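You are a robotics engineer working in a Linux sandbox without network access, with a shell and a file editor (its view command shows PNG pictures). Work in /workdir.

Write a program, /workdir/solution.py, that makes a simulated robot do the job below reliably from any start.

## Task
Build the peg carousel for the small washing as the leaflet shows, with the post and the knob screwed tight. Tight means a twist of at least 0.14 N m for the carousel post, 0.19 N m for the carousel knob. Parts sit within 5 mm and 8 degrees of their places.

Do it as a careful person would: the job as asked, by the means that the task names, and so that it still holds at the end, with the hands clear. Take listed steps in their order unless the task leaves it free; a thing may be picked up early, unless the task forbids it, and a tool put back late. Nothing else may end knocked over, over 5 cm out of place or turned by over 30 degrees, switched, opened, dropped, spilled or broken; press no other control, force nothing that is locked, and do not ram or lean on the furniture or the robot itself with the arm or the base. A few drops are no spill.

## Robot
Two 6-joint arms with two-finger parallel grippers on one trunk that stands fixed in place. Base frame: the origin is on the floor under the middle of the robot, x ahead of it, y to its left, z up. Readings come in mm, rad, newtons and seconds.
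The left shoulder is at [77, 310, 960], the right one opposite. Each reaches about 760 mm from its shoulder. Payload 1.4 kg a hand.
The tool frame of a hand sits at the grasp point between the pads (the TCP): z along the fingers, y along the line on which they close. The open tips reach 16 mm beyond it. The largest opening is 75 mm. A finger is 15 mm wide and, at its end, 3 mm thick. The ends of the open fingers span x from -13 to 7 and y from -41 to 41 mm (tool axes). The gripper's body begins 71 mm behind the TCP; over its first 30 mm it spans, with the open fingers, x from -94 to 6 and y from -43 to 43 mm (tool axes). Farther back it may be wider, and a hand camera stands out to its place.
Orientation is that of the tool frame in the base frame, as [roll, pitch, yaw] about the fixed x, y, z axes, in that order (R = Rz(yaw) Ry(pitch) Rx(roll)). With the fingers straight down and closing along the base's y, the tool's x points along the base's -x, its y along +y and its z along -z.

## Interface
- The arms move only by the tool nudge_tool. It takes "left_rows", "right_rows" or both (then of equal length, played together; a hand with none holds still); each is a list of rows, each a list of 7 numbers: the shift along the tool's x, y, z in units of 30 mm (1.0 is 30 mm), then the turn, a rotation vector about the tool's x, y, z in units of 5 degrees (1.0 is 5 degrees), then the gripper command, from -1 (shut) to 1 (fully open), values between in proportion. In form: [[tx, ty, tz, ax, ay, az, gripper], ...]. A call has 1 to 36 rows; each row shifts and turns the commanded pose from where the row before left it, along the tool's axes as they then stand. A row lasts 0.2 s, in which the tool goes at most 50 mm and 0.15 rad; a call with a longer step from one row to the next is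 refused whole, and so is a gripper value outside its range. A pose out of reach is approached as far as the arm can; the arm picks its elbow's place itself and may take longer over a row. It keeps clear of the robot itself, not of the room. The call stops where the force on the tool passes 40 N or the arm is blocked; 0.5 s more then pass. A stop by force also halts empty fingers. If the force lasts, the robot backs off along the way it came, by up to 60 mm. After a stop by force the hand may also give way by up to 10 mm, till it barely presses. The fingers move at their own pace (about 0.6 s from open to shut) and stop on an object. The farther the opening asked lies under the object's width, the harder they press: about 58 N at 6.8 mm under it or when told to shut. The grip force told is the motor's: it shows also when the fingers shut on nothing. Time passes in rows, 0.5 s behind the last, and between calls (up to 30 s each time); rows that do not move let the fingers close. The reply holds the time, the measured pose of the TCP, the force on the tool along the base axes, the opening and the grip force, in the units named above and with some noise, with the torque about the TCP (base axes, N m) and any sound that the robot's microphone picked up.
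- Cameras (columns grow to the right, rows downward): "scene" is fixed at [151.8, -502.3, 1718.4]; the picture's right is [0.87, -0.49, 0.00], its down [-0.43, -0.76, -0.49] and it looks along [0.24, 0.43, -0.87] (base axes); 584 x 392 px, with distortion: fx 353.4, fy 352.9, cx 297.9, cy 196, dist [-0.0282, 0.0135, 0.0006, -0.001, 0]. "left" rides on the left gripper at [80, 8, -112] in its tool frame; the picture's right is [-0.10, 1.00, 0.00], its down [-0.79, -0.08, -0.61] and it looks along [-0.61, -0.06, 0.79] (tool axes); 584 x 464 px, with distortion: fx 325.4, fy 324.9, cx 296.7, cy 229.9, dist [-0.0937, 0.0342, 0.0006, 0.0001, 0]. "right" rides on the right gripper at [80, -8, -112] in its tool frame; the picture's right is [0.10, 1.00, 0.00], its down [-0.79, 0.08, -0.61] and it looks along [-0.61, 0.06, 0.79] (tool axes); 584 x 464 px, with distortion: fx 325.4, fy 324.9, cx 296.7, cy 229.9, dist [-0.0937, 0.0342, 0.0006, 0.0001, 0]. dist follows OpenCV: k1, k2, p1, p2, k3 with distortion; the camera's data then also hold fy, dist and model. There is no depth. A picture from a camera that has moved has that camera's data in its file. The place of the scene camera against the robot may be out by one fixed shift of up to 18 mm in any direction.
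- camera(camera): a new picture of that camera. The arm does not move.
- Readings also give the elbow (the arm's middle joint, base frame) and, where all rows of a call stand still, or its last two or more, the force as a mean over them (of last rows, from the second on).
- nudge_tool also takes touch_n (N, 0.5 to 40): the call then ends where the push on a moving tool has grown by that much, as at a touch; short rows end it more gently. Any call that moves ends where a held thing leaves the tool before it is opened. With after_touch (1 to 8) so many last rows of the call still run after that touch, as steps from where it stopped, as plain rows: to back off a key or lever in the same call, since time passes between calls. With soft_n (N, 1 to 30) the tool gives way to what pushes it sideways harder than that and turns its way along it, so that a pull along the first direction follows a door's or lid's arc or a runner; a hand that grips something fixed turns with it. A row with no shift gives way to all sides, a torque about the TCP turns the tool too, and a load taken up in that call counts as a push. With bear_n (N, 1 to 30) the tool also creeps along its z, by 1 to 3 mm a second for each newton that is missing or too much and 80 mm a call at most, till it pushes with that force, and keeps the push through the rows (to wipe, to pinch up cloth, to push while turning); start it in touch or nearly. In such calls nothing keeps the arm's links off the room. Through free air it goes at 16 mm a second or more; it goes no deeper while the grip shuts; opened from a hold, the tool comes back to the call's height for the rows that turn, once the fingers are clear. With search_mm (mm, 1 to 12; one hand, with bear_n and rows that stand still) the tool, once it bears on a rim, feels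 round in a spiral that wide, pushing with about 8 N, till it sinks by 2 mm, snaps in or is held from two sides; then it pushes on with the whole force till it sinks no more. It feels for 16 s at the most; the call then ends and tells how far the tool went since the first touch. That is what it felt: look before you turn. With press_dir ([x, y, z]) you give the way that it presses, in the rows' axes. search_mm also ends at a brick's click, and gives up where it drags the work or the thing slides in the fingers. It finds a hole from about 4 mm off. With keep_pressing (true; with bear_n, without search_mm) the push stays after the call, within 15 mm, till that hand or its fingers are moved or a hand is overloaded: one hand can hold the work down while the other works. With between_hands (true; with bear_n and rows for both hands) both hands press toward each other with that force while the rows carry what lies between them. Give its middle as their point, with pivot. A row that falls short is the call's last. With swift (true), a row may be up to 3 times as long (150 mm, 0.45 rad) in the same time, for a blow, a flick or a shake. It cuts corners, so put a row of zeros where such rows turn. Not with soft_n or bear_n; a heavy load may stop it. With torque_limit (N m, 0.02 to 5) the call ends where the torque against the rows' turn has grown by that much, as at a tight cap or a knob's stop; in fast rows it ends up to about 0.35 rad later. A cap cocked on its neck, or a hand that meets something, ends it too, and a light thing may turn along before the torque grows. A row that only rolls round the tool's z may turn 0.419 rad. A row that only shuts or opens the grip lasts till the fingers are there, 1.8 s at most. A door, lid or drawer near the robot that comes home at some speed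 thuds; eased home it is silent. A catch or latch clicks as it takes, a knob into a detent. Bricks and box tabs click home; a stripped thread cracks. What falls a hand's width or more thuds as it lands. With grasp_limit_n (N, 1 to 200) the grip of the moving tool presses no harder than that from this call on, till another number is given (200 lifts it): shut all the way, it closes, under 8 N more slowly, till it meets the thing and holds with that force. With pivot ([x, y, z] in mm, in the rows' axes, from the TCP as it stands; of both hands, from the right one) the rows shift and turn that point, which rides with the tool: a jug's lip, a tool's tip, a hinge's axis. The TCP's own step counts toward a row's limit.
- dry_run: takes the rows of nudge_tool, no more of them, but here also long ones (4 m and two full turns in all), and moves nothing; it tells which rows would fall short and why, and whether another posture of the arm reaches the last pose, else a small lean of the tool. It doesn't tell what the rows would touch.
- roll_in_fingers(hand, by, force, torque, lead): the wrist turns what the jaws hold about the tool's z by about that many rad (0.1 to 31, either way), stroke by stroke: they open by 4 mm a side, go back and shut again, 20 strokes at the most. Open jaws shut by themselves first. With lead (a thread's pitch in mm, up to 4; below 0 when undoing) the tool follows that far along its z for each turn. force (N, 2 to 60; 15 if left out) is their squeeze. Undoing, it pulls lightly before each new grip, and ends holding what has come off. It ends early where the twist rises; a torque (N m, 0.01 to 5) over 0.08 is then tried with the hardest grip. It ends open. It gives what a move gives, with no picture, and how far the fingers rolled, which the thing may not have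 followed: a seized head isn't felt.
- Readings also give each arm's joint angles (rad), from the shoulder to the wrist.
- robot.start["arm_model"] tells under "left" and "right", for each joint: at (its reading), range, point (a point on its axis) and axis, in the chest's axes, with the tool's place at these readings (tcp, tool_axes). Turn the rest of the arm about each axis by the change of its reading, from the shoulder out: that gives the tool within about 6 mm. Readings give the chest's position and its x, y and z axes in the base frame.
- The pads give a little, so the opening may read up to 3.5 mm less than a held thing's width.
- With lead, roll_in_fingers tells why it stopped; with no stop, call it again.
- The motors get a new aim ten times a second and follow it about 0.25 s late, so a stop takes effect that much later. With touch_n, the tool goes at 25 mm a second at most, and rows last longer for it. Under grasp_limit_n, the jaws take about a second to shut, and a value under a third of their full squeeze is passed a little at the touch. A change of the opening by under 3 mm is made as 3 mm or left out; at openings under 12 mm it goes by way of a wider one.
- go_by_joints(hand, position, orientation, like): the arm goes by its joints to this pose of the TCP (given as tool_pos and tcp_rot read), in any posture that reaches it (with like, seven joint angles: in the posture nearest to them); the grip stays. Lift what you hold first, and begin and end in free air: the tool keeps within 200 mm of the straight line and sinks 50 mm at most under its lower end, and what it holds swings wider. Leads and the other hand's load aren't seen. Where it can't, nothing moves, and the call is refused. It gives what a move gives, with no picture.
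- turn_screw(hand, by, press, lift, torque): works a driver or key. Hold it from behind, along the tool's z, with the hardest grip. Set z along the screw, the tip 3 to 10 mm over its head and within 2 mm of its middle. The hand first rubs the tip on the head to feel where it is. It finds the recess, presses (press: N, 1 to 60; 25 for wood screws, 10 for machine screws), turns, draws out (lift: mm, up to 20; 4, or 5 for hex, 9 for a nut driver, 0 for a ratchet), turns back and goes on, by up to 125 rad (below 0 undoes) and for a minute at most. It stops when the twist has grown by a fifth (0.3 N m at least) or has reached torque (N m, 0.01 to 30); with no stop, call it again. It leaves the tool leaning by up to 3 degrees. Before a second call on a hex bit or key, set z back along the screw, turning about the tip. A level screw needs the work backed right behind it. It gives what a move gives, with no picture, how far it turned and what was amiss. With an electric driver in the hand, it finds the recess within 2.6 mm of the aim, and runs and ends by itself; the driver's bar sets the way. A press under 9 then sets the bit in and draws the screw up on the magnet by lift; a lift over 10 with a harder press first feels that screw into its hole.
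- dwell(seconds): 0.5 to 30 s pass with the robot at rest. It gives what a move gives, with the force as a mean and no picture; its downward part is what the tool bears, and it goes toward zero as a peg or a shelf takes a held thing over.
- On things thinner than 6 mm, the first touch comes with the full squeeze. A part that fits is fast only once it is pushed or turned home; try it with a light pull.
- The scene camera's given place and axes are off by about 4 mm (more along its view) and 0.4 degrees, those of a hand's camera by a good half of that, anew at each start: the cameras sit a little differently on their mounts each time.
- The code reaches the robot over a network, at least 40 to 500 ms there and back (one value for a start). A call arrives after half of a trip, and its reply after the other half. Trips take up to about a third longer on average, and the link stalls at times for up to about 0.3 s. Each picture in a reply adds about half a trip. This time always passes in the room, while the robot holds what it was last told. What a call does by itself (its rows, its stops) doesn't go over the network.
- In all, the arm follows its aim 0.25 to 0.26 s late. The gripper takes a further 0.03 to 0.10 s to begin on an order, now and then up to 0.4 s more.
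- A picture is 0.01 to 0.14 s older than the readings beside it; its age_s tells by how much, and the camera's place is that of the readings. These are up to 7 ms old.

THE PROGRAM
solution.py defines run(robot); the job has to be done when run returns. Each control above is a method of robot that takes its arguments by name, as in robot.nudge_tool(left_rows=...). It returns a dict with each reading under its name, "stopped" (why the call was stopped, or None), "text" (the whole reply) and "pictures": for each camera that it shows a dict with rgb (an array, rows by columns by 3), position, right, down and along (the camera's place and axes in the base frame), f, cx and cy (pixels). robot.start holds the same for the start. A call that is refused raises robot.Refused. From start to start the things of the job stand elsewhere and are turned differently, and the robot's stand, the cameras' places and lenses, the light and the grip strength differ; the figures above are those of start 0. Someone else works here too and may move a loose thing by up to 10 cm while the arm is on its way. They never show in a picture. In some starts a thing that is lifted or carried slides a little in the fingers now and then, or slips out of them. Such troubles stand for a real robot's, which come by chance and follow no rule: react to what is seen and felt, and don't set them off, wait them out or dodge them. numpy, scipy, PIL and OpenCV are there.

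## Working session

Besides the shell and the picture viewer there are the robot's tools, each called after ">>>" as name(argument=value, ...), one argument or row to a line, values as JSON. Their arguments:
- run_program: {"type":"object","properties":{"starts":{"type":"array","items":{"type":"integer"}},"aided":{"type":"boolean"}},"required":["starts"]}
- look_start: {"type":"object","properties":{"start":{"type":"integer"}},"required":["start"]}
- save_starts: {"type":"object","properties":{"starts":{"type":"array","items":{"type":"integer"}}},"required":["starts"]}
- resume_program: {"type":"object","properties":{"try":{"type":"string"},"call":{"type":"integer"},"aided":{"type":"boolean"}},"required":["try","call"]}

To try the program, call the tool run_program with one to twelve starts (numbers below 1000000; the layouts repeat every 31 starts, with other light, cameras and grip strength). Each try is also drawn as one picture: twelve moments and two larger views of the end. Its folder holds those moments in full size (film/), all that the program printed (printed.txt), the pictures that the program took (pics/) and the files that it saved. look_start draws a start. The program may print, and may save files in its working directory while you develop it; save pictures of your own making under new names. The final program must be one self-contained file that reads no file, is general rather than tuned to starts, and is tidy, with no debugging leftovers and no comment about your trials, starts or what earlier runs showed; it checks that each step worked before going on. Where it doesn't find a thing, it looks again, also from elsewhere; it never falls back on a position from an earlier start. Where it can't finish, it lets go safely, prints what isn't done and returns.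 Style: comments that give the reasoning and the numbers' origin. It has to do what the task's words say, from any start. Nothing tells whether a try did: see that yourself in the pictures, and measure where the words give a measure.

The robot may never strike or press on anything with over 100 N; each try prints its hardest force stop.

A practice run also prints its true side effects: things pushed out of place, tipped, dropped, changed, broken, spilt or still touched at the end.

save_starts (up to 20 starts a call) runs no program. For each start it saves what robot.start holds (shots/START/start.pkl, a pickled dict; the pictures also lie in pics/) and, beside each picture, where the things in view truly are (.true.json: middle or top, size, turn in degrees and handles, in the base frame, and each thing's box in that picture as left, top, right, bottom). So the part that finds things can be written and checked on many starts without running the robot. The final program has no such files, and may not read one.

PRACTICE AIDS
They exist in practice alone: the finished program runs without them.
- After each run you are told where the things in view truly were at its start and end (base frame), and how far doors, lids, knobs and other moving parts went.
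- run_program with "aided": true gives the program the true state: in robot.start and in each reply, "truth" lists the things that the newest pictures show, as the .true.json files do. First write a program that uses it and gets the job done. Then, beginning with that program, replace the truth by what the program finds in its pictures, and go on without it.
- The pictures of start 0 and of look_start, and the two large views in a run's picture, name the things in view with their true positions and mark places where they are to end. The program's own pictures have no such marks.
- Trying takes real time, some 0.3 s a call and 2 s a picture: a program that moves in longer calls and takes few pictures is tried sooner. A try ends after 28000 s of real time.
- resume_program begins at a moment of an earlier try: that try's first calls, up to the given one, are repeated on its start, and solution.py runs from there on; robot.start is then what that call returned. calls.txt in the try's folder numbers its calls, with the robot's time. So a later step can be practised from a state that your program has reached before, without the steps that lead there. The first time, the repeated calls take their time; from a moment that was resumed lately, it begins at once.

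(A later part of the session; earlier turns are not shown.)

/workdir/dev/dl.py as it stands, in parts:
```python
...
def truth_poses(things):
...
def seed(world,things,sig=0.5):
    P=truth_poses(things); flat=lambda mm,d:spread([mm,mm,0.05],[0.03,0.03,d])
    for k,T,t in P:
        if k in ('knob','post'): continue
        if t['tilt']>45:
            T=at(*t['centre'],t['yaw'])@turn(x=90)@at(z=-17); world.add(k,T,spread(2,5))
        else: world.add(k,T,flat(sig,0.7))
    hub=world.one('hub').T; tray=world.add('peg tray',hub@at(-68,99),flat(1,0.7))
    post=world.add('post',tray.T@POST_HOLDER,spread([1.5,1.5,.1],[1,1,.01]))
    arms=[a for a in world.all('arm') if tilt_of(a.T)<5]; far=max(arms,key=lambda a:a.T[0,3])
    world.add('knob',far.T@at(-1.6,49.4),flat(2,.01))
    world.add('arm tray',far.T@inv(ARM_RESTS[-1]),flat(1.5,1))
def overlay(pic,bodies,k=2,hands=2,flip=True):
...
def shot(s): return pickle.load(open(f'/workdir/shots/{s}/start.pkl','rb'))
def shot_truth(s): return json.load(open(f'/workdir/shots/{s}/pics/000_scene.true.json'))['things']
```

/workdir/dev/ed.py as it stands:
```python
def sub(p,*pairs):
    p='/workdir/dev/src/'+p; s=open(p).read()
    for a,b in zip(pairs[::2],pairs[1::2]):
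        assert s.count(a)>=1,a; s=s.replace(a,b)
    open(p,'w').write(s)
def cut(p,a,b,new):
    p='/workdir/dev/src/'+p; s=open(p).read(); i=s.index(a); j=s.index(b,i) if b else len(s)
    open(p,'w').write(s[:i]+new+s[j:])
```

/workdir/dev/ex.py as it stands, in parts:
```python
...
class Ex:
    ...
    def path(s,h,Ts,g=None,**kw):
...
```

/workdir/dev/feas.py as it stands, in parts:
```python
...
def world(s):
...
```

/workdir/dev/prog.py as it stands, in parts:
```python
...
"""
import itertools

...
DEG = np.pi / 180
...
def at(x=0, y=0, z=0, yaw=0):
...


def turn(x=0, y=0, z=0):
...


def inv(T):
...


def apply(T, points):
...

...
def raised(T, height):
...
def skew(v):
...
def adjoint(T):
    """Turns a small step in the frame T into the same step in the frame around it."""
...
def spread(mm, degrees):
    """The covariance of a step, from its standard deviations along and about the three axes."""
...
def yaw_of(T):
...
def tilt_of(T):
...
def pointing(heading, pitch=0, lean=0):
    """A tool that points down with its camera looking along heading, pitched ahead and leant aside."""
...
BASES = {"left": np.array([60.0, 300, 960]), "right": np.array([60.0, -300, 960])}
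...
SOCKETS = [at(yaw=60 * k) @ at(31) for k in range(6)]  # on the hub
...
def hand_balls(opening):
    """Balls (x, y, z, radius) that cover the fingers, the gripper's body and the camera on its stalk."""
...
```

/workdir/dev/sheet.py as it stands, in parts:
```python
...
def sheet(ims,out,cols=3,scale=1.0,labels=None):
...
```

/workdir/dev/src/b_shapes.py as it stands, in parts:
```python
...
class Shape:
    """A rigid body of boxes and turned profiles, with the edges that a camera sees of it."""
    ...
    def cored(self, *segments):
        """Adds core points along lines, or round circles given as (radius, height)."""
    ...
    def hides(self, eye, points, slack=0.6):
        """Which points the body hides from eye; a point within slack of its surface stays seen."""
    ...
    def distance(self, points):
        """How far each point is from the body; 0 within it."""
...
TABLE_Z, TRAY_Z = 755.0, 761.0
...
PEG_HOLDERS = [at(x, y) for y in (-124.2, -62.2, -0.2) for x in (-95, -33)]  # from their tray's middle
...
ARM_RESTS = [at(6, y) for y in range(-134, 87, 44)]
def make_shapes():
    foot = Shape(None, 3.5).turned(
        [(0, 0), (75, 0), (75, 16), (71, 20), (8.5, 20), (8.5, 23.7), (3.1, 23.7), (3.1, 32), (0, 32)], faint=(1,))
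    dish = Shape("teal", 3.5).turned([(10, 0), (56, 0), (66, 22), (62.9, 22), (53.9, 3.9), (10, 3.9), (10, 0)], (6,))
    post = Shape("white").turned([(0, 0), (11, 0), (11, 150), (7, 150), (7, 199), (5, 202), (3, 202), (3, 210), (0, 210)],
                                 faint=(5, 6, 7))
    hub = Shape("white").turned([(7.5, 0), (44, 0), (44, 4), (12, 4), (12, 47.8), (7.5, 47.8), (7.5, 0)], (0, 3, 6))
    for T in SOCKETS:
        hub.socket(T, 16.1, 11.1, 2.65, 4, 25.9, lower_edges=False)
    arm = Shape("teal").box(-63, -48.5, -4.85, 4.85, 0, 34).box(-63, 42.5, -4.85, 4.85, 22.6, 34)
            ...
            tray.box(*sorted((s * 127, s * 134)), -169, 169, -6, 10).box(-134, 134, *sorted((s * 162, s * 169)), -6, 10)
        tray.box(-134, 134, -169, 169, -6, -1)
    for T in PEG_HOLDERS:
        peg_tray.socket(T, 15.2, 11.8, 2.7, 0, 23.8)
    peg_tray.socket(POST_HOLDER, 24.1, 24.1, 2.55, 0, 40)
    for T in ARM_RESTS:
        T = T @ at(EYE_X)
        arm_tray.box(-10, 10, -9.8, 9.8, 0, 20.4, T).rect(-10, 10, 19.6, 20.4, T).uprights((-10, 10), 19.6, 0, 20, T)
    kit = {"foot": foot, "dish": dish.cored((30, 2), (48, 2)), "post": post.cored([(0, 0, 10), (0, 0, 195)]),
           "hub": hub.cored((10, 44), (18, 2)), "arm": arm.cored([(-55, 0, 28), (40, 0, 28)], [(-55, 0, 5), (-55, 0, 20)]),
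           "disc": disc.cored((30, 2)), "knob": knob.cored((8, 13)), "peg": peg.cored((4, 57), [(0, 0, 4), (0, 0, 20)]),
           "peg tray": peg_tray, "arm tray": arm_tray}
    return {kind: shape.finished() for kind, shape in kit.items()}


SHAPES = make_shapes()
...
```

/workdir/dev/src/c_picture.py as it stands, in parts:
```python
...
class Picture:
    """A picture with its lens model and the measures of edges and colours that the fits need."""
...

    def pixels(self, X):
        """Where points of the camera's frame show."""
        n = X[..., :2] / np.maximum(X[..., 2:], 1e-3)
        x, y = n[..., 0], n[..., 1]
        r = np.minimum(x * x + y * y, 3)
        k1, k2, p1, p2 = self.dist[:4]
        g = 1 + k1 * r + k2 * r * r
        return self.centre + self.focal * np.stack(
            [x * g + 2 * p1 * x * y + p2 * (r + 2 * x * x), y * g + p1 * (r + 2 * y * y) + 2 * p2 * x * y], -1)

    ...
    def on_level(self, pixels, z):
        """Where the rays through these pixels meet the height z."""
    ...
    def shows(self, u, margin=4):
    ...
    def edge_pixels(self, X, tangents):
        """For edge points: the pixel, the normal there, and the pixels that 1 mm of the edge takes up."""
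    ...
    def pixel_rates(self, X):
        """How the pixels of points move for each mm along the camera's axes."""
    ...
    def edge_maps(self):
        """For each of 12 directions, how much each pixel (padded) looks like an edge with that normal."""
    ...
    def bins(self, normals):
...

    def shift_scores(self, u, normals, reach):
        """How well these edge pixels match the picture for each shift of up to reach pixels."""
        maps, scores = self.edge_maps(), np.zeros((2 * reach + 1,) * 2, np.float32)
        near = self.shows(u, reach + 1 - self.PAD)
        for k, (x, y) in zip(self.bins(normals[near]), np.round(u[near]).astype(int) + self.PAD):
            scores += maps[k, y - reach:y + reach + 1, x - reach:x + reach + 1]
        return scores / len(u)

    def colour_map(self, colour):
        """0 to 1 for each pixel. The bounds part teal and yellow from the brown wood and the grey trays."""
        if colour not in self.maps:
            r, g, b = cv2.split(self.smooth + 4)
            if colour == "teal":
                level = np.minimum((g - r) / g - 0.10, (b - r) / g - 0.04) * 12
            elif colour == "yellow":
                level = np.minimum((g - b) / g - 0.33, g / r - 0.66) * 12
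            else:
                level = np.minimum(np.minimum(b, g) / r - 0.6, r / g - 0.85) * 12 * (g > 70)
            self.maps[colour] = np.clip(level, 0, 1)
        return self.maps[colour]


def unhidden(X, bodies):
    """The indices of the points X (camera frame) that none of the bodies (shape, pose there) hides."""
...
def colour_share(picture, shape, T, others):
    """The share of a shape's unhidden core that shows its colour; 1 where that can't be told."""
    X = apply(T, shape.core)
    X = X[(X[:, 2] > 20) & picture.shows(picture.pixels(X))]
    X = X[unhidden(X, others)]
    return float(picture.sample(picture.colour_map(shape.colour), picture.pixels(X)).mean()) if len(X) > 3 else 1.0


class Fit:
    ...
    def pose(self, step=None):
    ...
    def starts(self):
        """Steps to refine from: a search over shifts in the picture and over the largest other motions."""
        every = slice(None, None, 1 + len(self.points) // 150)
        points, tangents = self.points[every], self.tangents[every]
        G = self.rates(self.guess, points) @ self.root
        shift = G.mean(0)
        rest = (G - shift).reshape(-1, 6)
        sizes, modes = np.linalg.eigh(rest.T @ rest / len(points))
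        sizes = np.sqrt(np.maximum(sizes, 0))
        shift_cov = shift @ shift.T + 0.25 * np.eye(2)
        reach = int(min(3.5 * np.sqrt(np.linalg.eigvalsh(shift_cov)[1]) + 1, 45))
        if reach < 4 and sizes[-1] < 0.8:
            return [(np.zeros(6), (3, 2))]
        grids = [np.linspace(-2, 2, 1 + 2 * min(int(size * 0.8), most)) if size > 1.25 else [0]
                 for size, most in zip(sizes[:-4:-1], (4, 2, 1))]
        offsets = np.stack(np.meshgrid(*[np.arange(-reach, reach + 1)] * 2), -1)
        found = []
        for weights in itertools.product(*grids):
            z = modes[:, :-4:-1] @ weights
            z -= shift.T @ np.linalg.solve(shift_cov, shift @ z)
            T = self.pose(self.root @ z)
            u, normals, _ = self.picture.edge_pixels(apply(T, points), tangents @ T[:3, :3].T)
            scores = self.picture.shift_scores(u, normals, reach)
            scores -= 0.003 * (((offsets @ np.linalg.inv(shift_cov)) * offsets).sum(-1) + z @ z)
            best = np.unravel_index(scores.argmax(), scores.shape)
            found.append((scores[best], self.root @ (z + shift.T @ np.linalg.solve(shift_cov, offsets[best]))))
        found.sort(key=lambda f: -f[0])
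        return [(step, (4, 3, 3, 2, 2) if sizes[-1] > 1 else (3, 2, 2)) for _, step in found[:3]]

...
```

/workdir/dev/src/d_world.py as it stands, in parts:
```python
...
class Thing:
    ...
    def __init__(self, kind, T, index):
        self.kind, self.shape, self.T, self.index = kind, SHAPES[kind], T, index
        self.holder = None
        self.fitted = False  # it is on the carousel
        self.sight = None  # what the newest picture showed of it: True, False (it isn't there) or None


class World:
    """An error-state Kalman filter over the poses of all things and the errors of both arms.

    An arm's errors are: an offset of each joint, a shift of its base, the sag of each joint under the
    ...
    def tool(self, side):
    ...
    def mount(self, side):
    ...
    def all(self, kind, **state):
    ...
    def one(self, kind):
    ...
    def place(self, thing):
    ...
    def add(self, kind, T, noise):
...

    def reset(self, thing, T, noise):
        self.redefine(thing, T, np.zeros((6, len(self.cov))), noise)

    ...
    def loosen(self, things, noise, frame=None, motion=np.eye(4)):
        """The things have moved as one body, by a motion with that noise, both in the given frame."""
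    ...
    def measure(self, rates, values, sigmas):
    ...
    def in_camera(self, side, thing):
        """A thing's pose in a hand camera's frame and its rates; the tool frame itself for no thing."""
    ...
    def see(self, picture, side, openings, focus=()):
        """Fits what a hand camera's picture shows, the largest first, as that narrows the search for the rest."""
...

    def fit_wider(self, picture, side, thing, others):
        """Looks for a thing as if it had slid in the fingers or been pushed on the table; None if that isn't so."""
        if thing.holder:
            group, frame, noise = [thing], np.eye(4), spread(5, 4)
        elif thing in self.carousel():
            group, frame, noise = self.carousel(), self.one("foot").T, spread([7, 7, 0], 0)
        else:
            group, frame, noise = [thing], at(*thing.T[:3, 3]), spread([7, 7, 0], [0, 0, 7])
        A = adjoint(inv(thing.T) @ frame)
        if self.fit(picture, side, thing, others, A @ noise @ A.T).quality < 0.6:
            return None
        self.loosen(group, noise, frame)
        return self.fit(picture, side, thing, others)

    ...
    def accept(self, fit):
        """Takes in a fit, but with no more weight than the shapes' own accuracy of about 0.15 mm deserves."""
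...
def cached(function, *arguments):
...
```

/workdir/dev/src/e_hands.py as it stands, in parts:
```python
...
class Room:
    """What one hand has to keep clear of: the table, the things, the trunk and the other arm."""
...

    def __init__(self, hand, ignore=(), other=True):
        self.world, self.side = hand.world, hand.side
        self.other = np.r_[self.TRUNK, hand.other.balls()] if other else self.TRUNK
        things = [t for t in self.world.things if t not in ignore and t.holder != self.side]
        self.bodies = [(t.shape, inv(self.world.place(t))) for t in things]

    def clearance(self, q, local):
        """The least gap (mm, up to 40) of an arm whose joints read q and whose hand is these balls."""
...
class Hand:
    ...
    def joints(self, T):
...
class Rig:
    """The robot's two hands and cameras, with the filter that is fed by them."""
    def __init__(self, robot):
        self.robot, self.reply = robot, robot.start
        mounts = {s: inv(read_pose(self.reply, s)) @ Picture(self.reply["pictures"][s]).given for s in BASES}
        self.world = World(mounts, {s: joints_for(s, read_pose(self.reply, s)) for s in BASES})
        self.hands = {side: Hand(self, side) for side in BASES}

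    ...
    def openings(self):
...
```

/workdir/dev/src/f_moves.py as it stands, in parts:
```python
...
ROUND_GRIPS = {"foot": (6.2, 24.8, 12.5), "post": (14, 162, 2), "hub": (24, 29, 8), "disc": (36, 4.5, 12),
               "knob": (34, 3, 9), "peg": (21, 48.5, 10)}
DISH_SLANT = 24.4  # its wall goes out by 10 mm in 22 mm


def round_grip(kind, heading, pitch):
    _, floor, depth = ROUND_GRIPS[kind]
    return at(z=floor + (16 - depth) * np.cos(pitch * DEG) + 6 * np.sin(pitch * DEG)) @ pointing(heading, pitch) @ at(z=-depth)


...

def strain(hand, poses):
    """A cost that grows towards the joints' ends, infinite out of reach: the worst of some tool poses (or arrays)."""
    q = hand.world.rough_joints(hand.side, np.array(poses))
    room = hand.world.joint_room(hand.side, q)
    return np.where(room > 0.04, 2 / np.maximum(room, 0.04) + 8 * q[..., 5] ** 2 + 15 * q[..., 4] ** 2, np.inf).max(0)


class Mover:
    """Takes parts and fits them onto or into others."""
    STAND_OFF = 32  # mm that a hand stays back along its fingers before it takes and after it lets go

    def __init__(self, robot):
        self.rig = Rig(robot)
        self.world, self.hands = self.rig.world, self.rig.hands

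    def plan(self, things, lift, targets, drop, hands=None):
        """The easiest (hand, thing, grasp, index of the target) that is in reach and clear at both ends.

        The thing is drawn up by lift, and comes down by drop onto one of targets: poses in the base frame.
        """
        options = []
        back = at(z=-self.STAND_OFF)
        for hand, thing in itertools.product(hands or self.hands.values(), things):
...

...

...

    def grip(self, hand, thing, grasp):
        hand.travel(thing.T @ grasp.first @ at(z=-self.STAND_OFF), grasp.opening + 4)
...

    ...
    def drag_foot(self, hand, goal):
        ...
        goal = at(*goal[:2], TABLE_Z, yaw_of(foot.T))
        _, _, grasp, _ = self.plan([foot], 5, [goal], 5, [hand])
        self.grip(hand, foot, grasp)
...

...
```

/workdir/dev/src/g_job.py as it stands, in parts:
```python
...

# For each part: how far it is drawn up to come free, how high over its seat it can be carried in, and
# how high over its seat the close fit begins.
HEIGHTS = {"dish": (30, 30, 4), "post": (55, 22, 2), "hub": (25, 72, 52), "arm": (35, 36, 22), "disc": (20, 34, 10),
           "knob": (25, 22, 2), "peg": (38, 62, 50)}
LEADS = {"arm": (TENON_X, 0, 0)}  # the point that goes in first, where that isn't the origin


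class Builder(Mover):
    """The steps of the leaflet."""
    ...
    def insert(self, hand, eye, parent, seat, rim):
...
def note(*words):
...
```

View /workdir/v/a.png

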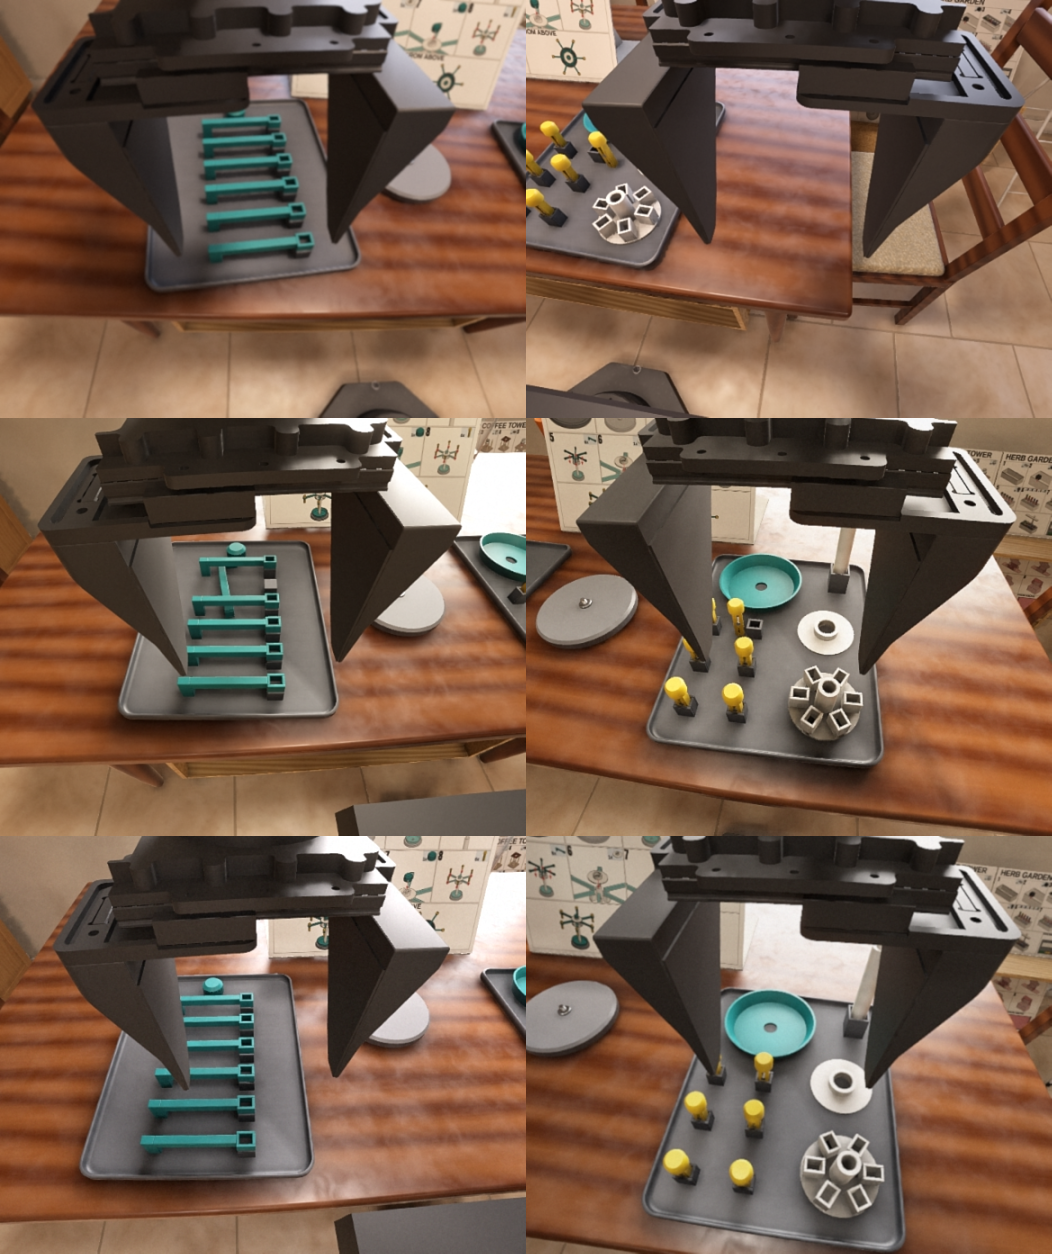

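```bash
cd /workdir/dev; cp -r src src_026; cat > /tmp/e.py <<'EOF'
import sys; sys.path.insert(0,'/workdir/dev')
from ed import *
cut('f_moves.py','def round_grip','def strain','''def round_grip(kind, heading, pitch, depth=None):
    _, floor, usual = ROUND_GRIPS[kind]
    depth = depth or usual
    height = floor + (16 - depth) * np.cos(pitch * DEG) + 6 * abs(np.sin(pitch * DEG))
    return at(z=height) @ pointing(heading, pitch) @ at(z=-depth)


class Grasp:
    """A hand's pose T in a part's frame, the width that it meets there and how wide it opens for it.

    Where the hand can only get there leaning, it comes at the pose first; the pads then turn the part true.
    """

    def __init__(self, T, width, cost, first=None):
        self.T, self.width, self.cost, self.opening = T, width, cost, width + 16
        self.first = T if first is None else first


def grasps(kind, lying):
    """The ways to take a part. Steep hands see more and hang their camera higher."""
    found = []
    if kind == "arm" and lying:  # across the bar's height; the fingers' lowest corner stays 1 mm over the floor
        for side, heading, x, pitch in itertools.product((-90, 90), (0, 180), (-10, 22), range(-50, 51, 10)):
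            depth = 16 - (5.5 - 6.5 * abs(np.sin(pitch * DEG))) / np.cos(pitch * DEG)
            found.append(Grasp(at(x, 0, 28.3) @ turn(x=side) @ pointing(heading, pitch) @ at(z=-depth), 11.4, abs(pitch)))
    elif kind == "arm":
        for heading, x, pitch, lean in itertools.product((0, 180), (-15, 10), range(-20, 51, 10), (0, -6, 6, -12, 12)):
            T = at(x, 0, 28) @ pointing(heading, pitch) @ at(z=-8)
            found.append(Grasp(T, 9.7, abs(pitch) + 5 * abs(lean) + x / 5, at(z=28) @ turn(x=lean) @ at(z=-28) @ T))
    elif kind == "dish":
        for pitch, heading, s in itertools.product(range(0, 61, 10), range(0, 360, 15), (-1, 1)):
            T = at(yaw=heading) @ at(0, s * 61.5, 15.5) @ turn(x=-s * DISH_SLANT) @ pointing(0, pitch) @ at(z=-11)
            found.append(Grasp(T, 2.9, pitch))
    elif lying:  # slanting, so that the hand is over the table before and over the part after
        for pitch, heading in itertools.product(range(-70, 71, 10), range(0, 360, 90)):
            found.append(Grasp(round_grip(kind, heading, pitch, 11.5), ROUND_GRIPS[kind][0], abs(pitch)))
    else:
        for pitch, heading in itertools.product(range(0, 61, 10), range(0, 360, 15)):
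            found.append(Grasp(round_grip(kind, heading, pitch), ROUND_GRIPS[kind][0], pitch))
    return found


''')
cut('f_moves.py','    def plan(','    def grip(','''    def costs(self, hand, things, targets):
        """For each thing: its grasps, and the cost of carrying it to each of targets with each of them."""
        lift, drop, _ = HEIGHTS[things[0].kind]
        putting = {}
        for thing in things:
            ways = cached(grasps, thing.kind, thing.lies())
            if thing.lies() not in putting:
                T = np.array(targets)[:, None] @ np.array([grasp.T for grasp in ways])
                putting[thing.lies()] = strain(hand, (T, T @ BACK, at(z=drop) @ T)) + [grasp.cost for grasp in ways]
            T = thing.T @ np.array([grasp.first for grasp in ways])
            yield thing, ways, putting[thing.lies()] + strain(hand, (T, T @ BACK, at(z=lift) @ T))

    def plan(self, things, targets, hands=None):
        """The easiest (hand, thing, grasp, target) that is in reach and clear at both ends; None if there is none."""
        lift, drop, _ = HEIGHTS[things[0].kind]
        options, rooms, takeable = [], {}, {}
        for hand in hands or self.hands.values():
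            for thing, ways, costs in self.costs(hand, things, [target.T for target in targets]):
                costs = costs + [[target.cost] for target in targets]
                options += [(costs[k, g], hand, thing, ways[g], targets[k]) for k, g in np.argwhere(costs < np.inf)]

        def clear(hand, thing, grasp, T, height, spin):
            if (hand, thing, spin) not in rooms:
                rooms[hand, thing, spin] = Room(hand, [thing], other=False, spin=spin)
            local = cached(hand_balls, round(grasp.opening))
            return all(rooms[hand, thing, spin].clearance(hand.joints(P), local) > 0.5
                       for P in (T, T @ BACK, raised(T, height / 2), raised(T, height)))

        patience = 1500  # each check takes some ms
        for cost, hand, thing, grasp, target in sorted(options, key=lambda o: o[0]):
            if (hand, thing, grasp) not in takeable:
                takeable[hand, thing, grasp] = clear(hand, thing, grasp, thing.T @ grasp.first, lift, 0)
            if takeable[hand, thing, grasp]:
                if clear(hand, thing, grasp, raised(target.T, 3) @ grasp.T, drop, target.spin):
                    note("plan", cost, hand.side, thing.kind, "grasp", grasp.cost, "spin", target.spin)
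                    return hand, thing, grasp, target
                patience -= 1
                if not patience:
                    break
        return None

''')
sub('f_moves.py','''class Mover:
    """Takes parts and fits them onto or into others."""
    STAND_OFF = 32  # mm that a hand stays back along its fingers before it takes and after it lets go
''','''class Target:
    """Where a part is to go: a seat in a parent's frame (the base frame for None), once the hub is spun so far."""

    def __init__(self, world, parent, seat, spin=0, cost=0):
        self.parent, self.seat, self.spin, self.cost = parent, seat, spin, cost
        self.T = seat if parent is None else world.spun(parent, spin) @ seat


class Mover:
    """Takes parts and fits them onto or into others."""
''','at(z=-self.STAND_OFF)','BACK',
'DISH_SLANT = 24.4','''# For each part: how far it is drawn up to come free, how high over its seat it can be carried in, and
# how high over its seat the close fit begins.
HEIGHTS = {"foot": (5, 5, 0), "dish": (30, 30, 4), "post": (55, 22, 2), "hub": (25, 72, 52), "arm": (35, 36, 22),
           "disc": (20, 34, 10), "knob": (25, 22, 2), "peg": (38, 62, 50)}
BACK = at(z=-32)  # so far a hand stays back along its fingers before it takes and after it lets go
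DISH_SLANT = 24.4''',
'_, _, grasp, _ = self.plan([foot], 5, [goal], 5, [hand])','_, _, grasp, _ = self.plan([foot], [Target(self.world, None, goal)], [hand])')
cut('g_job.py','# For each part: how far','LEADS','')
sub('e_hands.py','def __init__(self, hand, ignore=(), other=True):','def __init__(self, hand, ignore=(), other=True, spin=0):',
'self.bodies = [(t.shape, inv(self.world.place(t))) for t in things]','self.bodies = [(t.shape, inv(self.world.spun(t, spin))) for t in things]')
sub('d_world.py','''(it isn't there) or None

''','''(it isn't there) or None

    def lies(self):
        return tilt_of(self.T) > 45

''','''    def fit_wider(''','''    def rotor(self):
        """The parts that turn on the post."""
        return [t for t in self.things if t.fitted and t.kind in ("hub", "arm", "peg")]

    def spun(self, thing, angle):
        """Where a thing would be with the hub turned by that angle."""
        if angle and thing in self.rotor():
            hub = self.one("hub").T
            return hub @ at(yaw=angle) @ inv(hub) @ thing.T
        return self.place(thing)

    def fit_wider(''')
EOF
python3 /tmp/e.py; python3 build.py
cat > feas2.py <<'EOF'
from dl import *
import sys
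class FakeRobot:
    def __init__(s,k): s.start=shot(k)
prog.note=lambda *a: NOTES.append(a)
NOTES=[]
def setup(s,narms):
    M=Builder(FakeRobot(s)); W=M.world; seed(W,shot_truth(s))
    for k in BASES: W.errors[k][3]=3*DEG
    hub=W.one('hub'); x,y=hub.T[0,3]+20,max(hub.T[1,3]+300,60)
    for k,z in (('foot',755),('dish',775),('post',779),('hub',929)):
        t=W.one(k); t.T=at(x,y,z); t.fitted=k!='foot'
    up=[a for a in W.all('arm') if not a.lies()]
    for a,S in zip(up[:narms],SOCKETS): a.T=hub.T@S@at(55.5,0,4); a.fitted=True
    for a in up[narms:]: W.things.remove(a)
    return M,W,(x,y)
for s in (1,2,3,5,28,29,30):
  for narms in (1,5):
    M,W,xy=setup(s,narms); a=W.all('arm',fitted=False); hub=W.one('hub')
    for flip in (0,1):
        if flip: a[0].T=a[0].T@at(z=17)@turn(x=180)@at(z=-17)
        T=[Target(W,hub,SOCKETS[5 if narms==5 else 3]@at(55.5,0,4),sp) for sp in range(-180,180,10)]
        t=time.time(); p=M.plan(a,T)
        if p:
            h,th,g,tg=p; print(s,narms,flip,np.round(xy),a[0].T[:3,3].round(),round(yaw_of(a[0].T)),[x if isinstance(x,str) else round(x) for x in NOTES[-1]],(h.joints(tg.T@g.T)/DEG).round(),'%.1fs'%(time.time()-t))
        else: print(s,narms,flip,None,'%.1fs'%(time.time()-t))
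EOF
python3 feas2.py
```

```text
1 1 0 [350.  78.] [406. 554. 768.] 0 ['plan', 63, 'left', 'arm', 'grasp', 0, 'spin', -160] [ -1.  34. 128. -76. -69.  90.] 0.0s
1 1 1 [350.  78.] [406. 520. 768.] 0 ['plan', 67, 'left', 'arm', 'grasp', 0, 'spin', 90] [-72.  33. 132. -78.  72. -90.] 0.0s
1 5 0 None 0.1s
1 5 1 None 0.1s
2 1 0 None 0.0s
2 1 1 None 0.0s
2 5 0 None 0.0s
2 5 1 None 0.0s
3 1 0 [401.  60.] [495. 425. 768.] -81 ['plan', 72, 'left', 'arm', 'grasp', 0, 'spin', -150] [ -2.  36. 125. -74. -58.  90.] 0.0s
3 1 1 [401.  60.] [461. 419. 768.] -81 ['plan', 72, 'left', 'arm', 'grasp', 0, 'spin', 80] [-69.  36. 125. -74.  59. -90.] 0.0s
3 5 0 None 0.3s
3 5 1 None 0.2s
5 1 0 [370.  60.] [379. 486. 768.] 6 ['plan', 56, 'left', 'arm', 'grasp', 0, 'spin', -160] [ -3.  37. 123. -73. -67.  90.] 0.0s
5 1 1 [370.  60.] [383. 452. 768.] 6 ['plan', 59, 'left', 'arm', 'grasp', 0, 'spin', 90] [-70.  36. 125. -74.  70. -90.] 0.0s
5 5 0 None 0.2s
5 5 1 None 0.2s
28 1 0 [298. 156.] [313. 626. 768.] 17 ['plan', 102, 'left', 'arm', 'grasp', 20, 'spin', -180] [  7.  29. 140. -82. -77.  90.] 0.0s
28 1 1 [298. 156.] [323. 594. 768.] 17 ['plan', 111, 'left', 'arm', 'grasp', 30, 'spin', 130] [-65.  30. 139. -82.  75. -90.] 0.0s
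28 5 0 None 0.0s
28 5 1 None 0.0s
29 1 0 [395.  88.] [510. 376. 768.] 175 ['plan', 73, 'left', 'arm', 'grasp', 0, 'spin', -170] [ -4.  34. 129. -76. -76. -90.] 0.0s
29 1 1 [395.  88.] [512. 410. 768.] 175 ['plan', 80, 'left', 'arm', 'grasp', 10, 'spin', 90] [-64.  31. 136. -80.  74.  90.] 0.0s
29 5 0 None 0.0s
29 5 1 None 0.0s
30 1 0 [349. 122.] [442. 563. 768.] -90 ['plan', 171, 'left', 'arm', 'grasp', 20, 'spin', -130] [ 15.  28. 142. -83. -75.  90.] 0.0s
30 1 1 None 0.0s
30 5 0 None 0.0s
30 5 1 None 0.0s
```

```bash
cd /workdir/dev; cat > /tmp/t.py <<'EOF'
import sys; sys.path.insert(0,'/workdir/dev')
exec(open('/workdir/dev/feas2.py').read().split('for s in (1,2')[0])
for s in (2,30):
    M,W,xy=setup(s,1); a=W.all('arm',fitted=False)[0]; h=M.hands['left']; print(xy,a.T[:3,3],yaw_of(a.T),[t for t in shot_truth(s) if t.get('tilt',0)>20])
    room=Room(h,[a],other=False)
    for g in grasps('arm',True):
        T=a.T@g.T
        if T[2,2]<-.5 and g.cost<35: print('%.0f:%s/%.1f'%(g.cost,strain(h,(T,T@BACK)).round(),room.clearance(h.joints(T),hand_balls(27))),end=' ')
    print()
EOF
python3 /tmp/t.py
```

```text
(np.float64(365.0), np.float64(191.0)) [494.07 512.13 768.  ] -173.0 [{'name': 'carousel arm', 'centre': [492.0, 529.0, 768.0], 'size': [126.0, 18.0, 34.0], 'yaw': -173.0, 'tilt': 90, 'foot_top_z': [757.0, 779.0], 'box': [257, 213, 299, 220]}]
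30:inf/0.4 20:inf/2.3 10:inf/2.4 0:inf/2.5 10:inf/2.6 20:inf/1.3 30:inf/0.0 30:inf/-2.7 20:inf/2.3 10:inf/2.4 0:inf/2.5 10:inf/2.6 20:inf/2.7 30:inf/0.7 30:inf/-4.7 20:inf/0.0 10:inf/0.0 0:inf/1.3 10:6.0/2.6 20:4.0/2.7 30:4.0/2.7 30:inf/-3.9 20:inf/0.0 10:inf/0.6 0:10.0/2.5 10:4.0/2.6 20:4.0/2.7 30:4.0/2.8 
(np.float64(349.0), np.float64(122.0)) [442. 563. 768.] -90.0 [{'name': 'carousel arm', 'centre': [425.0, 563.0, 768.0], 'size': [126.0, 18.0, 34.0], 'yaw': -90.0, 'tilt': 90, 'foot_top_z': [757.0, 779.0], 'box': [257, 69, 271, 93]}]
30:inf/-3.5 20:inf/2.3 10:inf/2.4 0:inf/2.5 10:inf/2.6 20:inf/2.7 30:inf/2.7 30:51.0/-3.9 20:59.0/2.3 10:inf/2.4 0:inf/2.5 10:inf/2.6 20:inf/2.7 30:inf/2.8 30:inf/1.8 20:inf/2.3 10:15.0/2.4 0:10.0/2.5 10:10.0/2.6 20:11.0/2.7 30:13.0/2.8 30:inf/0.2 20:52.0/2.3 10:12.0/2.4 0:10.0/2.5 10:10.0/2.6 20:12.0/2.7 30:14.0/2.8 
```

```bash
cd /workdir/dev; cat > src/e_finder.py <<'EOF'


# ---------------------------------------------------------------------------- finding things

KIT = {"dish": 1, "arm": 6, "knob": 1, "peg": 6, "hub": 1, "disc": 1, "foot": 1, "post": 1}  # the surest to find first
# The ways a part rests on a flat floor, each with the yaws in which it looks different.
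ROUND, ALL_ROUND = [0], np.arange(0, 360, 6)
RESTS = {"dish": [(np.eye(4), ROUND)], "knob": [(np.eye(4), ROUND)], "disc": [(np.eye(4), ROUND)],
         "foot": [(np.eye(4), ROUND)], "hub": [(np.eye(4), range(0, 60, 6))],
         "arm": [(np.eye(4), ALL_ROUND), (at(-48.5) @ turn(y=10.4) @ at(48.5), ALL_ROUND)]
         + [(at(z=6.8) @ turn(y=-1.8) @ turn(x=side), ALL_ROUND) for side in (-90, 90)],
         "peg": [(np.eye(4), range(0, 180, 30))]
         + [(at(z=half) @ turn(y=90 - (10.5 - half) * 1.15) @ turn(z=roll), range(0, 360, 12)) for half, roll in ((6.5, 0), (4.9, 90))],
         "post": [(np.eye(4), ROUND), (at(z=11) @ turn(y=90), ALL_ROUND)]}
TRAYS = {"arm tray": ("arm", ARM_RESTS), "peg tray": ("peg", PEG_HOLDERS)}


def flat(mm, degrees):
    """The covariance of a thing that stands on a known floor."""
    return spread([mm, mm, 0.1], [0.1, 0.1, degrees])


class Finder:
    """Searches one picture of a hand camera for the things that the world doesn't know."""
    CELL = 16  # px of the halved picture: so far a shape can be shifted and still look the same

    def __init__(self, world, picture, side, openings):
        self.world, self.picture, self.side, self.openings = world, picture, side, openings
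        self.small = picture.halved()

    def unexplained(self):
        """A mask of the pixels in which the table isn't hidden by the hands or by known parts."""
        self.small.pose = self.picture.pose = self.world.tool(self.side) @ self.world.mount(self.side)
        height, width = self.small.rgb.shape[:2]
        points = self.small.on_level(np.stack(np.meshgrid(np.arange(width), np.arange(height)), -1), TRAY_Z)
        bodies = [b for b in self.world.bodies(self.side, self.openings) if b[0].colour or not len(b[0].points)]
        mask = np.zeros(len(points), np.float32)
        mask[unhidden(apply(inv(self.small.pose), points), bodies)] = 1
        return mask.reshape(height, width)

    def guesses(self, kind):
        """Poses (score, pose) at which a kind's colour and edges match the picture, at most one for each cell and rest."""
        shape, small, reach = SHAPES[kind], self.small, self.CELL
        free = self.unexplained()
        colour = small.colour_map(shape.colour) * free
        tints = np.pad(colour, small.PAD)[None]
        edges = small.edge_maps() * np.pad(cv2.dilate(free, np.ones((3, 3))), small.PAD)
        back, found = inv(small.pose), []
        for y, x in itertools.product(*(range(reach, n + reach, 2 * reach) for n in colour.shape)):
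            spot = small.on_level((x, y), TRAY_Z)[0]
            if np.linalg.norm(spot - small.pose[:3, 3]) > 650 or colour[max(y - 2 * reach, 0):y + 2 * reach,
                                                                        max(x - 2 * reach, 0):x + 2 * reach].sum() < 12:
                continue
            floor = self.world.floor(spot, kind)
            for rest, yaws in RESTS[kind]:
                middle = apply(rest, shape.core.mean(0))
                spot, best = small.on_level((x, y), floor + middle[2])[0], (0,)
                for yaw in yaws:
                    T = back @ at(*spot, yaw) @ at(*-middle) @ rest
                    u = small.pixels(apply(T, shape.core))
                    share = small.shifted_mean(tints, np.zeros(len(u), int), u, reach)
                    if share.max() < 0.55:
                        continue
                    points, tangents = shape.edges(inv(T)[:3, 3])
                    shown = np.flatnonzero(~shape.hides(inv(T)[:3, 3], points))
                    shown = shown[::1 + len(shown) // 100]
                    u, normals, _ = small.edge_pixels(apply(T, points[shown]), tangents[shown] @ T[:3, :3].T)
                    scores = small.shifted_mean(edges, small.bins(normals), u, reach) * share
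                    dy, dx = np.unravel_index(scores.argmax(), scores.shape)
                    if scores[dy, dx] > best[0]:
                        place = small.on_level((x + dx - reach, y + dy - reach), floor + middle[2])[0]
                        best = (scores[dy, dx], at(*place, yaw) @ at(*-middle) @ rest)
                found += [best] if best[0] > 0.15 else []
        return sorted(found, key=lambda f: -f[0])

    def trial(self, kind, T):
        """Adds a thing at about T and fits it. Its direction from the camera is known better than its place."""
        world, middle = self.world, (SHAPES[kind].core if kind in KIT else SHAPES[kind].points).mean(0)
        A = adjoint(inv(T) @ at(*apply(T, middle)))
        thing = world.add(kind, T, A @ flat(100, 0.01 if kind in KIT and RESTS[kind][0][1] is ROUND and tilt_of(T) < 1 else 5) @ A.T)
        if kind == "peg":
            world.loosen([thing], spread(0, [0, 0, 15]))
        X, rates = world.in_camera(self.side, thing)
        rates = self.picture.pixel_rates(apply(X, middle)) @ X[:3, :3] @ np.c_[np.eye(3), -skew(middle)] @ rates
        world.measure(rates, np.zeros(2), 3.0)
        return thing, world.fit(self.picture, self.side, thing, world.bodies(self.side, self.openings, thing))

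    def merit(self, kind, T):
        """The quality of the fit near T, 0 if too little of the thing shows or it's of another colour; and its pose."""
        thing, fit = self.trial(kind, T)
        self.world.remove(thing)
        X = fit.pose()
        whole = np.sum(~thing.shape.hides(inv(X)[:3, 3], thing.shape.edges(inv(X)[:3, 3])[0]))
        X[:3, 3] *= np.linalg.norm(fit.guess[:3, 3]) / np.linalg.norm(X[:3, 3])
        return fit.quality * (fit.colour > 0.7 and fit.count > 0.5 * whole)

    def taken(self, kind, T):
        """Whether a known part is in that place."""
        core = apply(T, SHAPES[kind].core)
        return any(np.mean(t.shape.distance(apply(inv(self.world.place(t)), core)) < 3) > 0.25
                   for t in self.world.things if t.kind in KIT)

    def find(self, kind):
        """Adds the best new thing of a kind, again and again, as each one makes the camera's pose surer."""
        while len(self.world.all(kind)) < KIT[kind]:
            guesses = [g for g in self.guesses(kind) if not self.taken(kind, g[1])][:5]
            tried = [(self.merit(kind, T), T) for _, T in guesses]
            note("find", kind, [(round(float(g[0]), 2), round(t[0], 2)) for g, t in zip(guesses, tried)])
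            merit, T = max(tried, key=lambda t: t[0], default=(0, None))
            if merit < 0.62:
                return
            self.world.accept(self.trial(kind, T)[1])
EOF
git mv 2>/dev/null; mv src/e_hands.py src/f_hands.py; mv src/f_moves.py src/g_moves.py; mv src/g_job.py src/h_job.py
cat > /tmp/e.py <<'EOF'
import sys; sys.path.insert(0,'/workdir/dev')
from ed import *
cut('c_picture.py','    def shift_scores','    def colour_map','''    def shifted_mean(self, maps, layers, u, reach):
        """The mean of padded maps at the pixels u, for each shift of up to reach pixels."""
        total = np.zeros((2 * reach + 1,) * 2, np.float32)
        near = self.shows(u, reach + 1 - self.PAD)
        for k, (x, y) in zip(layers[near], np.round(u[near]).astype(int) + self.PAD):
            total += maps[k, y - reach:y + reach + 1, x - reach:x + reach + 1]
        return total / len(u)

''')
sub('c_picture.py','self.picture.shift_scores(u, normals, reach)','self.picture.shifted_mean(self.picture.edge_maps(), self.picture.bins(normals), u, reach)',
'''    def pixels(self, X):''','''    def halved(self):
        """The picture at half the size, in which a shape matches though it is some percent too large or small."""
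        small = copy.copy(self)
        small.rgb = cv2.resize(self.rgb, None, fx=0.5, fy=0.5, interpolation=cv2.INTER_AREA)
        small.focal, small.centre, small.maps = self.focal / 2, (self.centre - 0.5) / 2, {}
        small.smooth = small.rgb.astype(np.float32)
        return small

    def pixels(self, X):''',
'''    X = apply(T, shape.core)
''','''    if shape.colour is None:
        return 1.0
    X = apply(T, shape.core)
''')
sub('a_geometry.py','import itertools','import copy\nimport itertools')
sub('b_shapes.py','foot = Shape(None, 3.5)','foot = Shape("pale", 3.5)','"white"','"pale"','"foot": foot,','"foot": foot.cored((30, 18), (60, 18)),')
sub('d_world.py','''    def reset(self, thing, T, noise):''','''    def remove(self, thing):
        self.cov = np.delete(np.delete(self.cov, thing.index, 0), thing.index, 1)
        self.things.remove(thing)
        for other in self.things:
            other.index = other.index - 6 * (other.index[0] > thing.index[0])

    def floor(self, point, kind=None):
        """The height on which a part at that point would rest. Till the trays are found, all but the foot is on one."""
        trays = self.all("arm tray") + self.all("peg tray")
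        over = any((np.abs(apply(inv(tray.T), point)[:2]) < (130, 165)).all() for tray in trays)
        return TRAY_Z if over or len(trays) < 2 and kind != "foot" else TABLE_Z

    def reset(self, thing, T, noise):''')
EOF
python3 /tmp/e.py; python3 build.py
cat > t4.py <<'EOF'
from dl import *
import sys
class FakeRobot:
    def __init__(s,k): s.start=shot(k)
V=int(sys.argv[1]); prog.note=(lambda *a: print('   ',*a)) if V else (lambda *a:0)
ims=[]
for s in map(int,sys.argv[2:]):
    rb=FakeRobot(s); R=Rig(rb); W=R.world; t=time.time()
    for side in BASES:
        P=Picture(rb.start['pictures'][side]); W.see(P,side,R.openings()); F=Finder(W,P,side,R.openings())
        for k in KIT: F.find(k)
        ims.append(overlay(P,W.bodies(side,R.openings()),1))
    TP=truth_poses(shot_truth(s)); out=[]
    for th in W.things:
        c=apply(th.T,(th.shape.low+th.shape.high)/2); m=[(np.linalg.norm(c-t['centre']),t) for k,T,t in TP if k==th.kind]
        if m: d,tt=min(m,key=lambda x:x[0]); out.append('%s%s:%.0f%s'%(th.kind,'' if tilt_of(th.T)<3 else '(%.0f)'%tilt_of(th.T),d,'' if abs(tt['tilt']-tilt_of(th.T))<5 else '!T'))
        else: out.append(th.kind)
    print(s,'%.0fs'%(time.time()-t),' '.join(out))
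sheet(ims,'/workdir/v/a.png',2 if len(ims)<7 else 4,0.9)
EOF
python3 t4.py 1 9
```

```text
    find dish [(0.2, 0.0), (0.17, 0.0)]
    find arm [(0.64, np.float64(0.94)), (0.61, np.float64(0.87)), (0.61, np.float64(0.93)), (0.59, np.float64(0.85)), (0.55, np.float64(0.74))]
    find arm [(0.61, np.float64(0.93)), (0.6, np.float64(0.84)), (0.56, np.float64(0.72)), (0.53, np.float64(0.93)), (0.53, np.float64(0.64))]
    find arm [(0.55, np.float64(0.69)), (0.52, np.float64(0.77)), (0.49, np.float64(0.58)), (0.47, np.float64(0.86)), (0.43, np.float64(0.73))]
    find arm [(0.53, np.float64(0.74)), (0.51, np.float64(0.73)), (0.49, np.float64(0.58)), (0.45, np.float64(0.88)), (0.4, np.float64(0.71))]
    find arm [(0.4, np.float64(0.67)), (0.36, np.float64(0.77)), (0.36, np.float64(0.74)), (0.34, np.float64(0.85)), (0.3, np.float64(0.67))]
    find arm [(0.38, np.float64(0.58)), (0.33, np.float64(0.62)), (0.33, np.float64(0.72)), (0.32, np.float64(0.56)), (0.3, np.float64(0.64))]
    find knob [(0.59, np.float64(0.89))]
    find peg []
    find hub [(0.26, np.float64(0.26)), (0.25, np.float64(0.17)), (0.25, np.float64(0.22)), (0.23, np.float64(0.22)), (0.23, np.float64(0.24))]
    find disc [(0.24, np.float64(0.26)), (0.24, np.float64(0.24)), (0.24, np.float64(0.22)), (0.23, np.float64(0.22)), (0.23, np.float64(0.22))]
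    find foot [(0.18, 0.0), (0.16, np.float64(0.28)), (0.16, np.float64(0.37)), (0.15, 0.0)]
    find post [(0.41, np.float64(0.33)), (0.4, np.float64(0.46)), (0.4, 0.0), (0.39, np.float64(0.34)), (0.39, np.float64(0.43))]
    find dish [(0.55, np.float64(0.7)), (0.47, np.float64(0.7)), (0.36, np.float64(0.7)), (0.34, np.float64(0.7))]
    find peg [(0.52, np.float64(0.61)), (0.5, np.float64(0.55)), (0.48, np.float64(0.61)), (0.46, np.float64(0.59)), (0.38, np.float64(0.45))]
    find hub [(0.46, np.float64(0.87)), (0.36, np.float64(0.28)), (0.29, np.float64(0.31)), (0.28, np.float64(0.21)), (0.27, np.float64(0.16))]
    find disc [(0.5, np.float64(0.8)), (0.36, np.float64(0.8)), (0.29, np.float64(0.27)), (0.28, np.float64(0.22)), (0.28, np.float64(0.18))]
    find foot [(0.49, np.float64(0.86)), (0.29, np.float64(0.86)), (0.21, np.float64(0.19)), (0.18, np.float64(0.23)), (0.16, np.float64(0.28))]
    find post [(0.39, np.float64(0.32)), (0.34, np.float64(0.49)), (0.33, np.float64(0.41)), (0.32, 0.0), (0.32, np.float64(0.46))]
9 15s arm:4 arm:2 arm:8 arm:9 arm:6 arm:5 knob dish:9 hub:3 disc:3 foot:21
```

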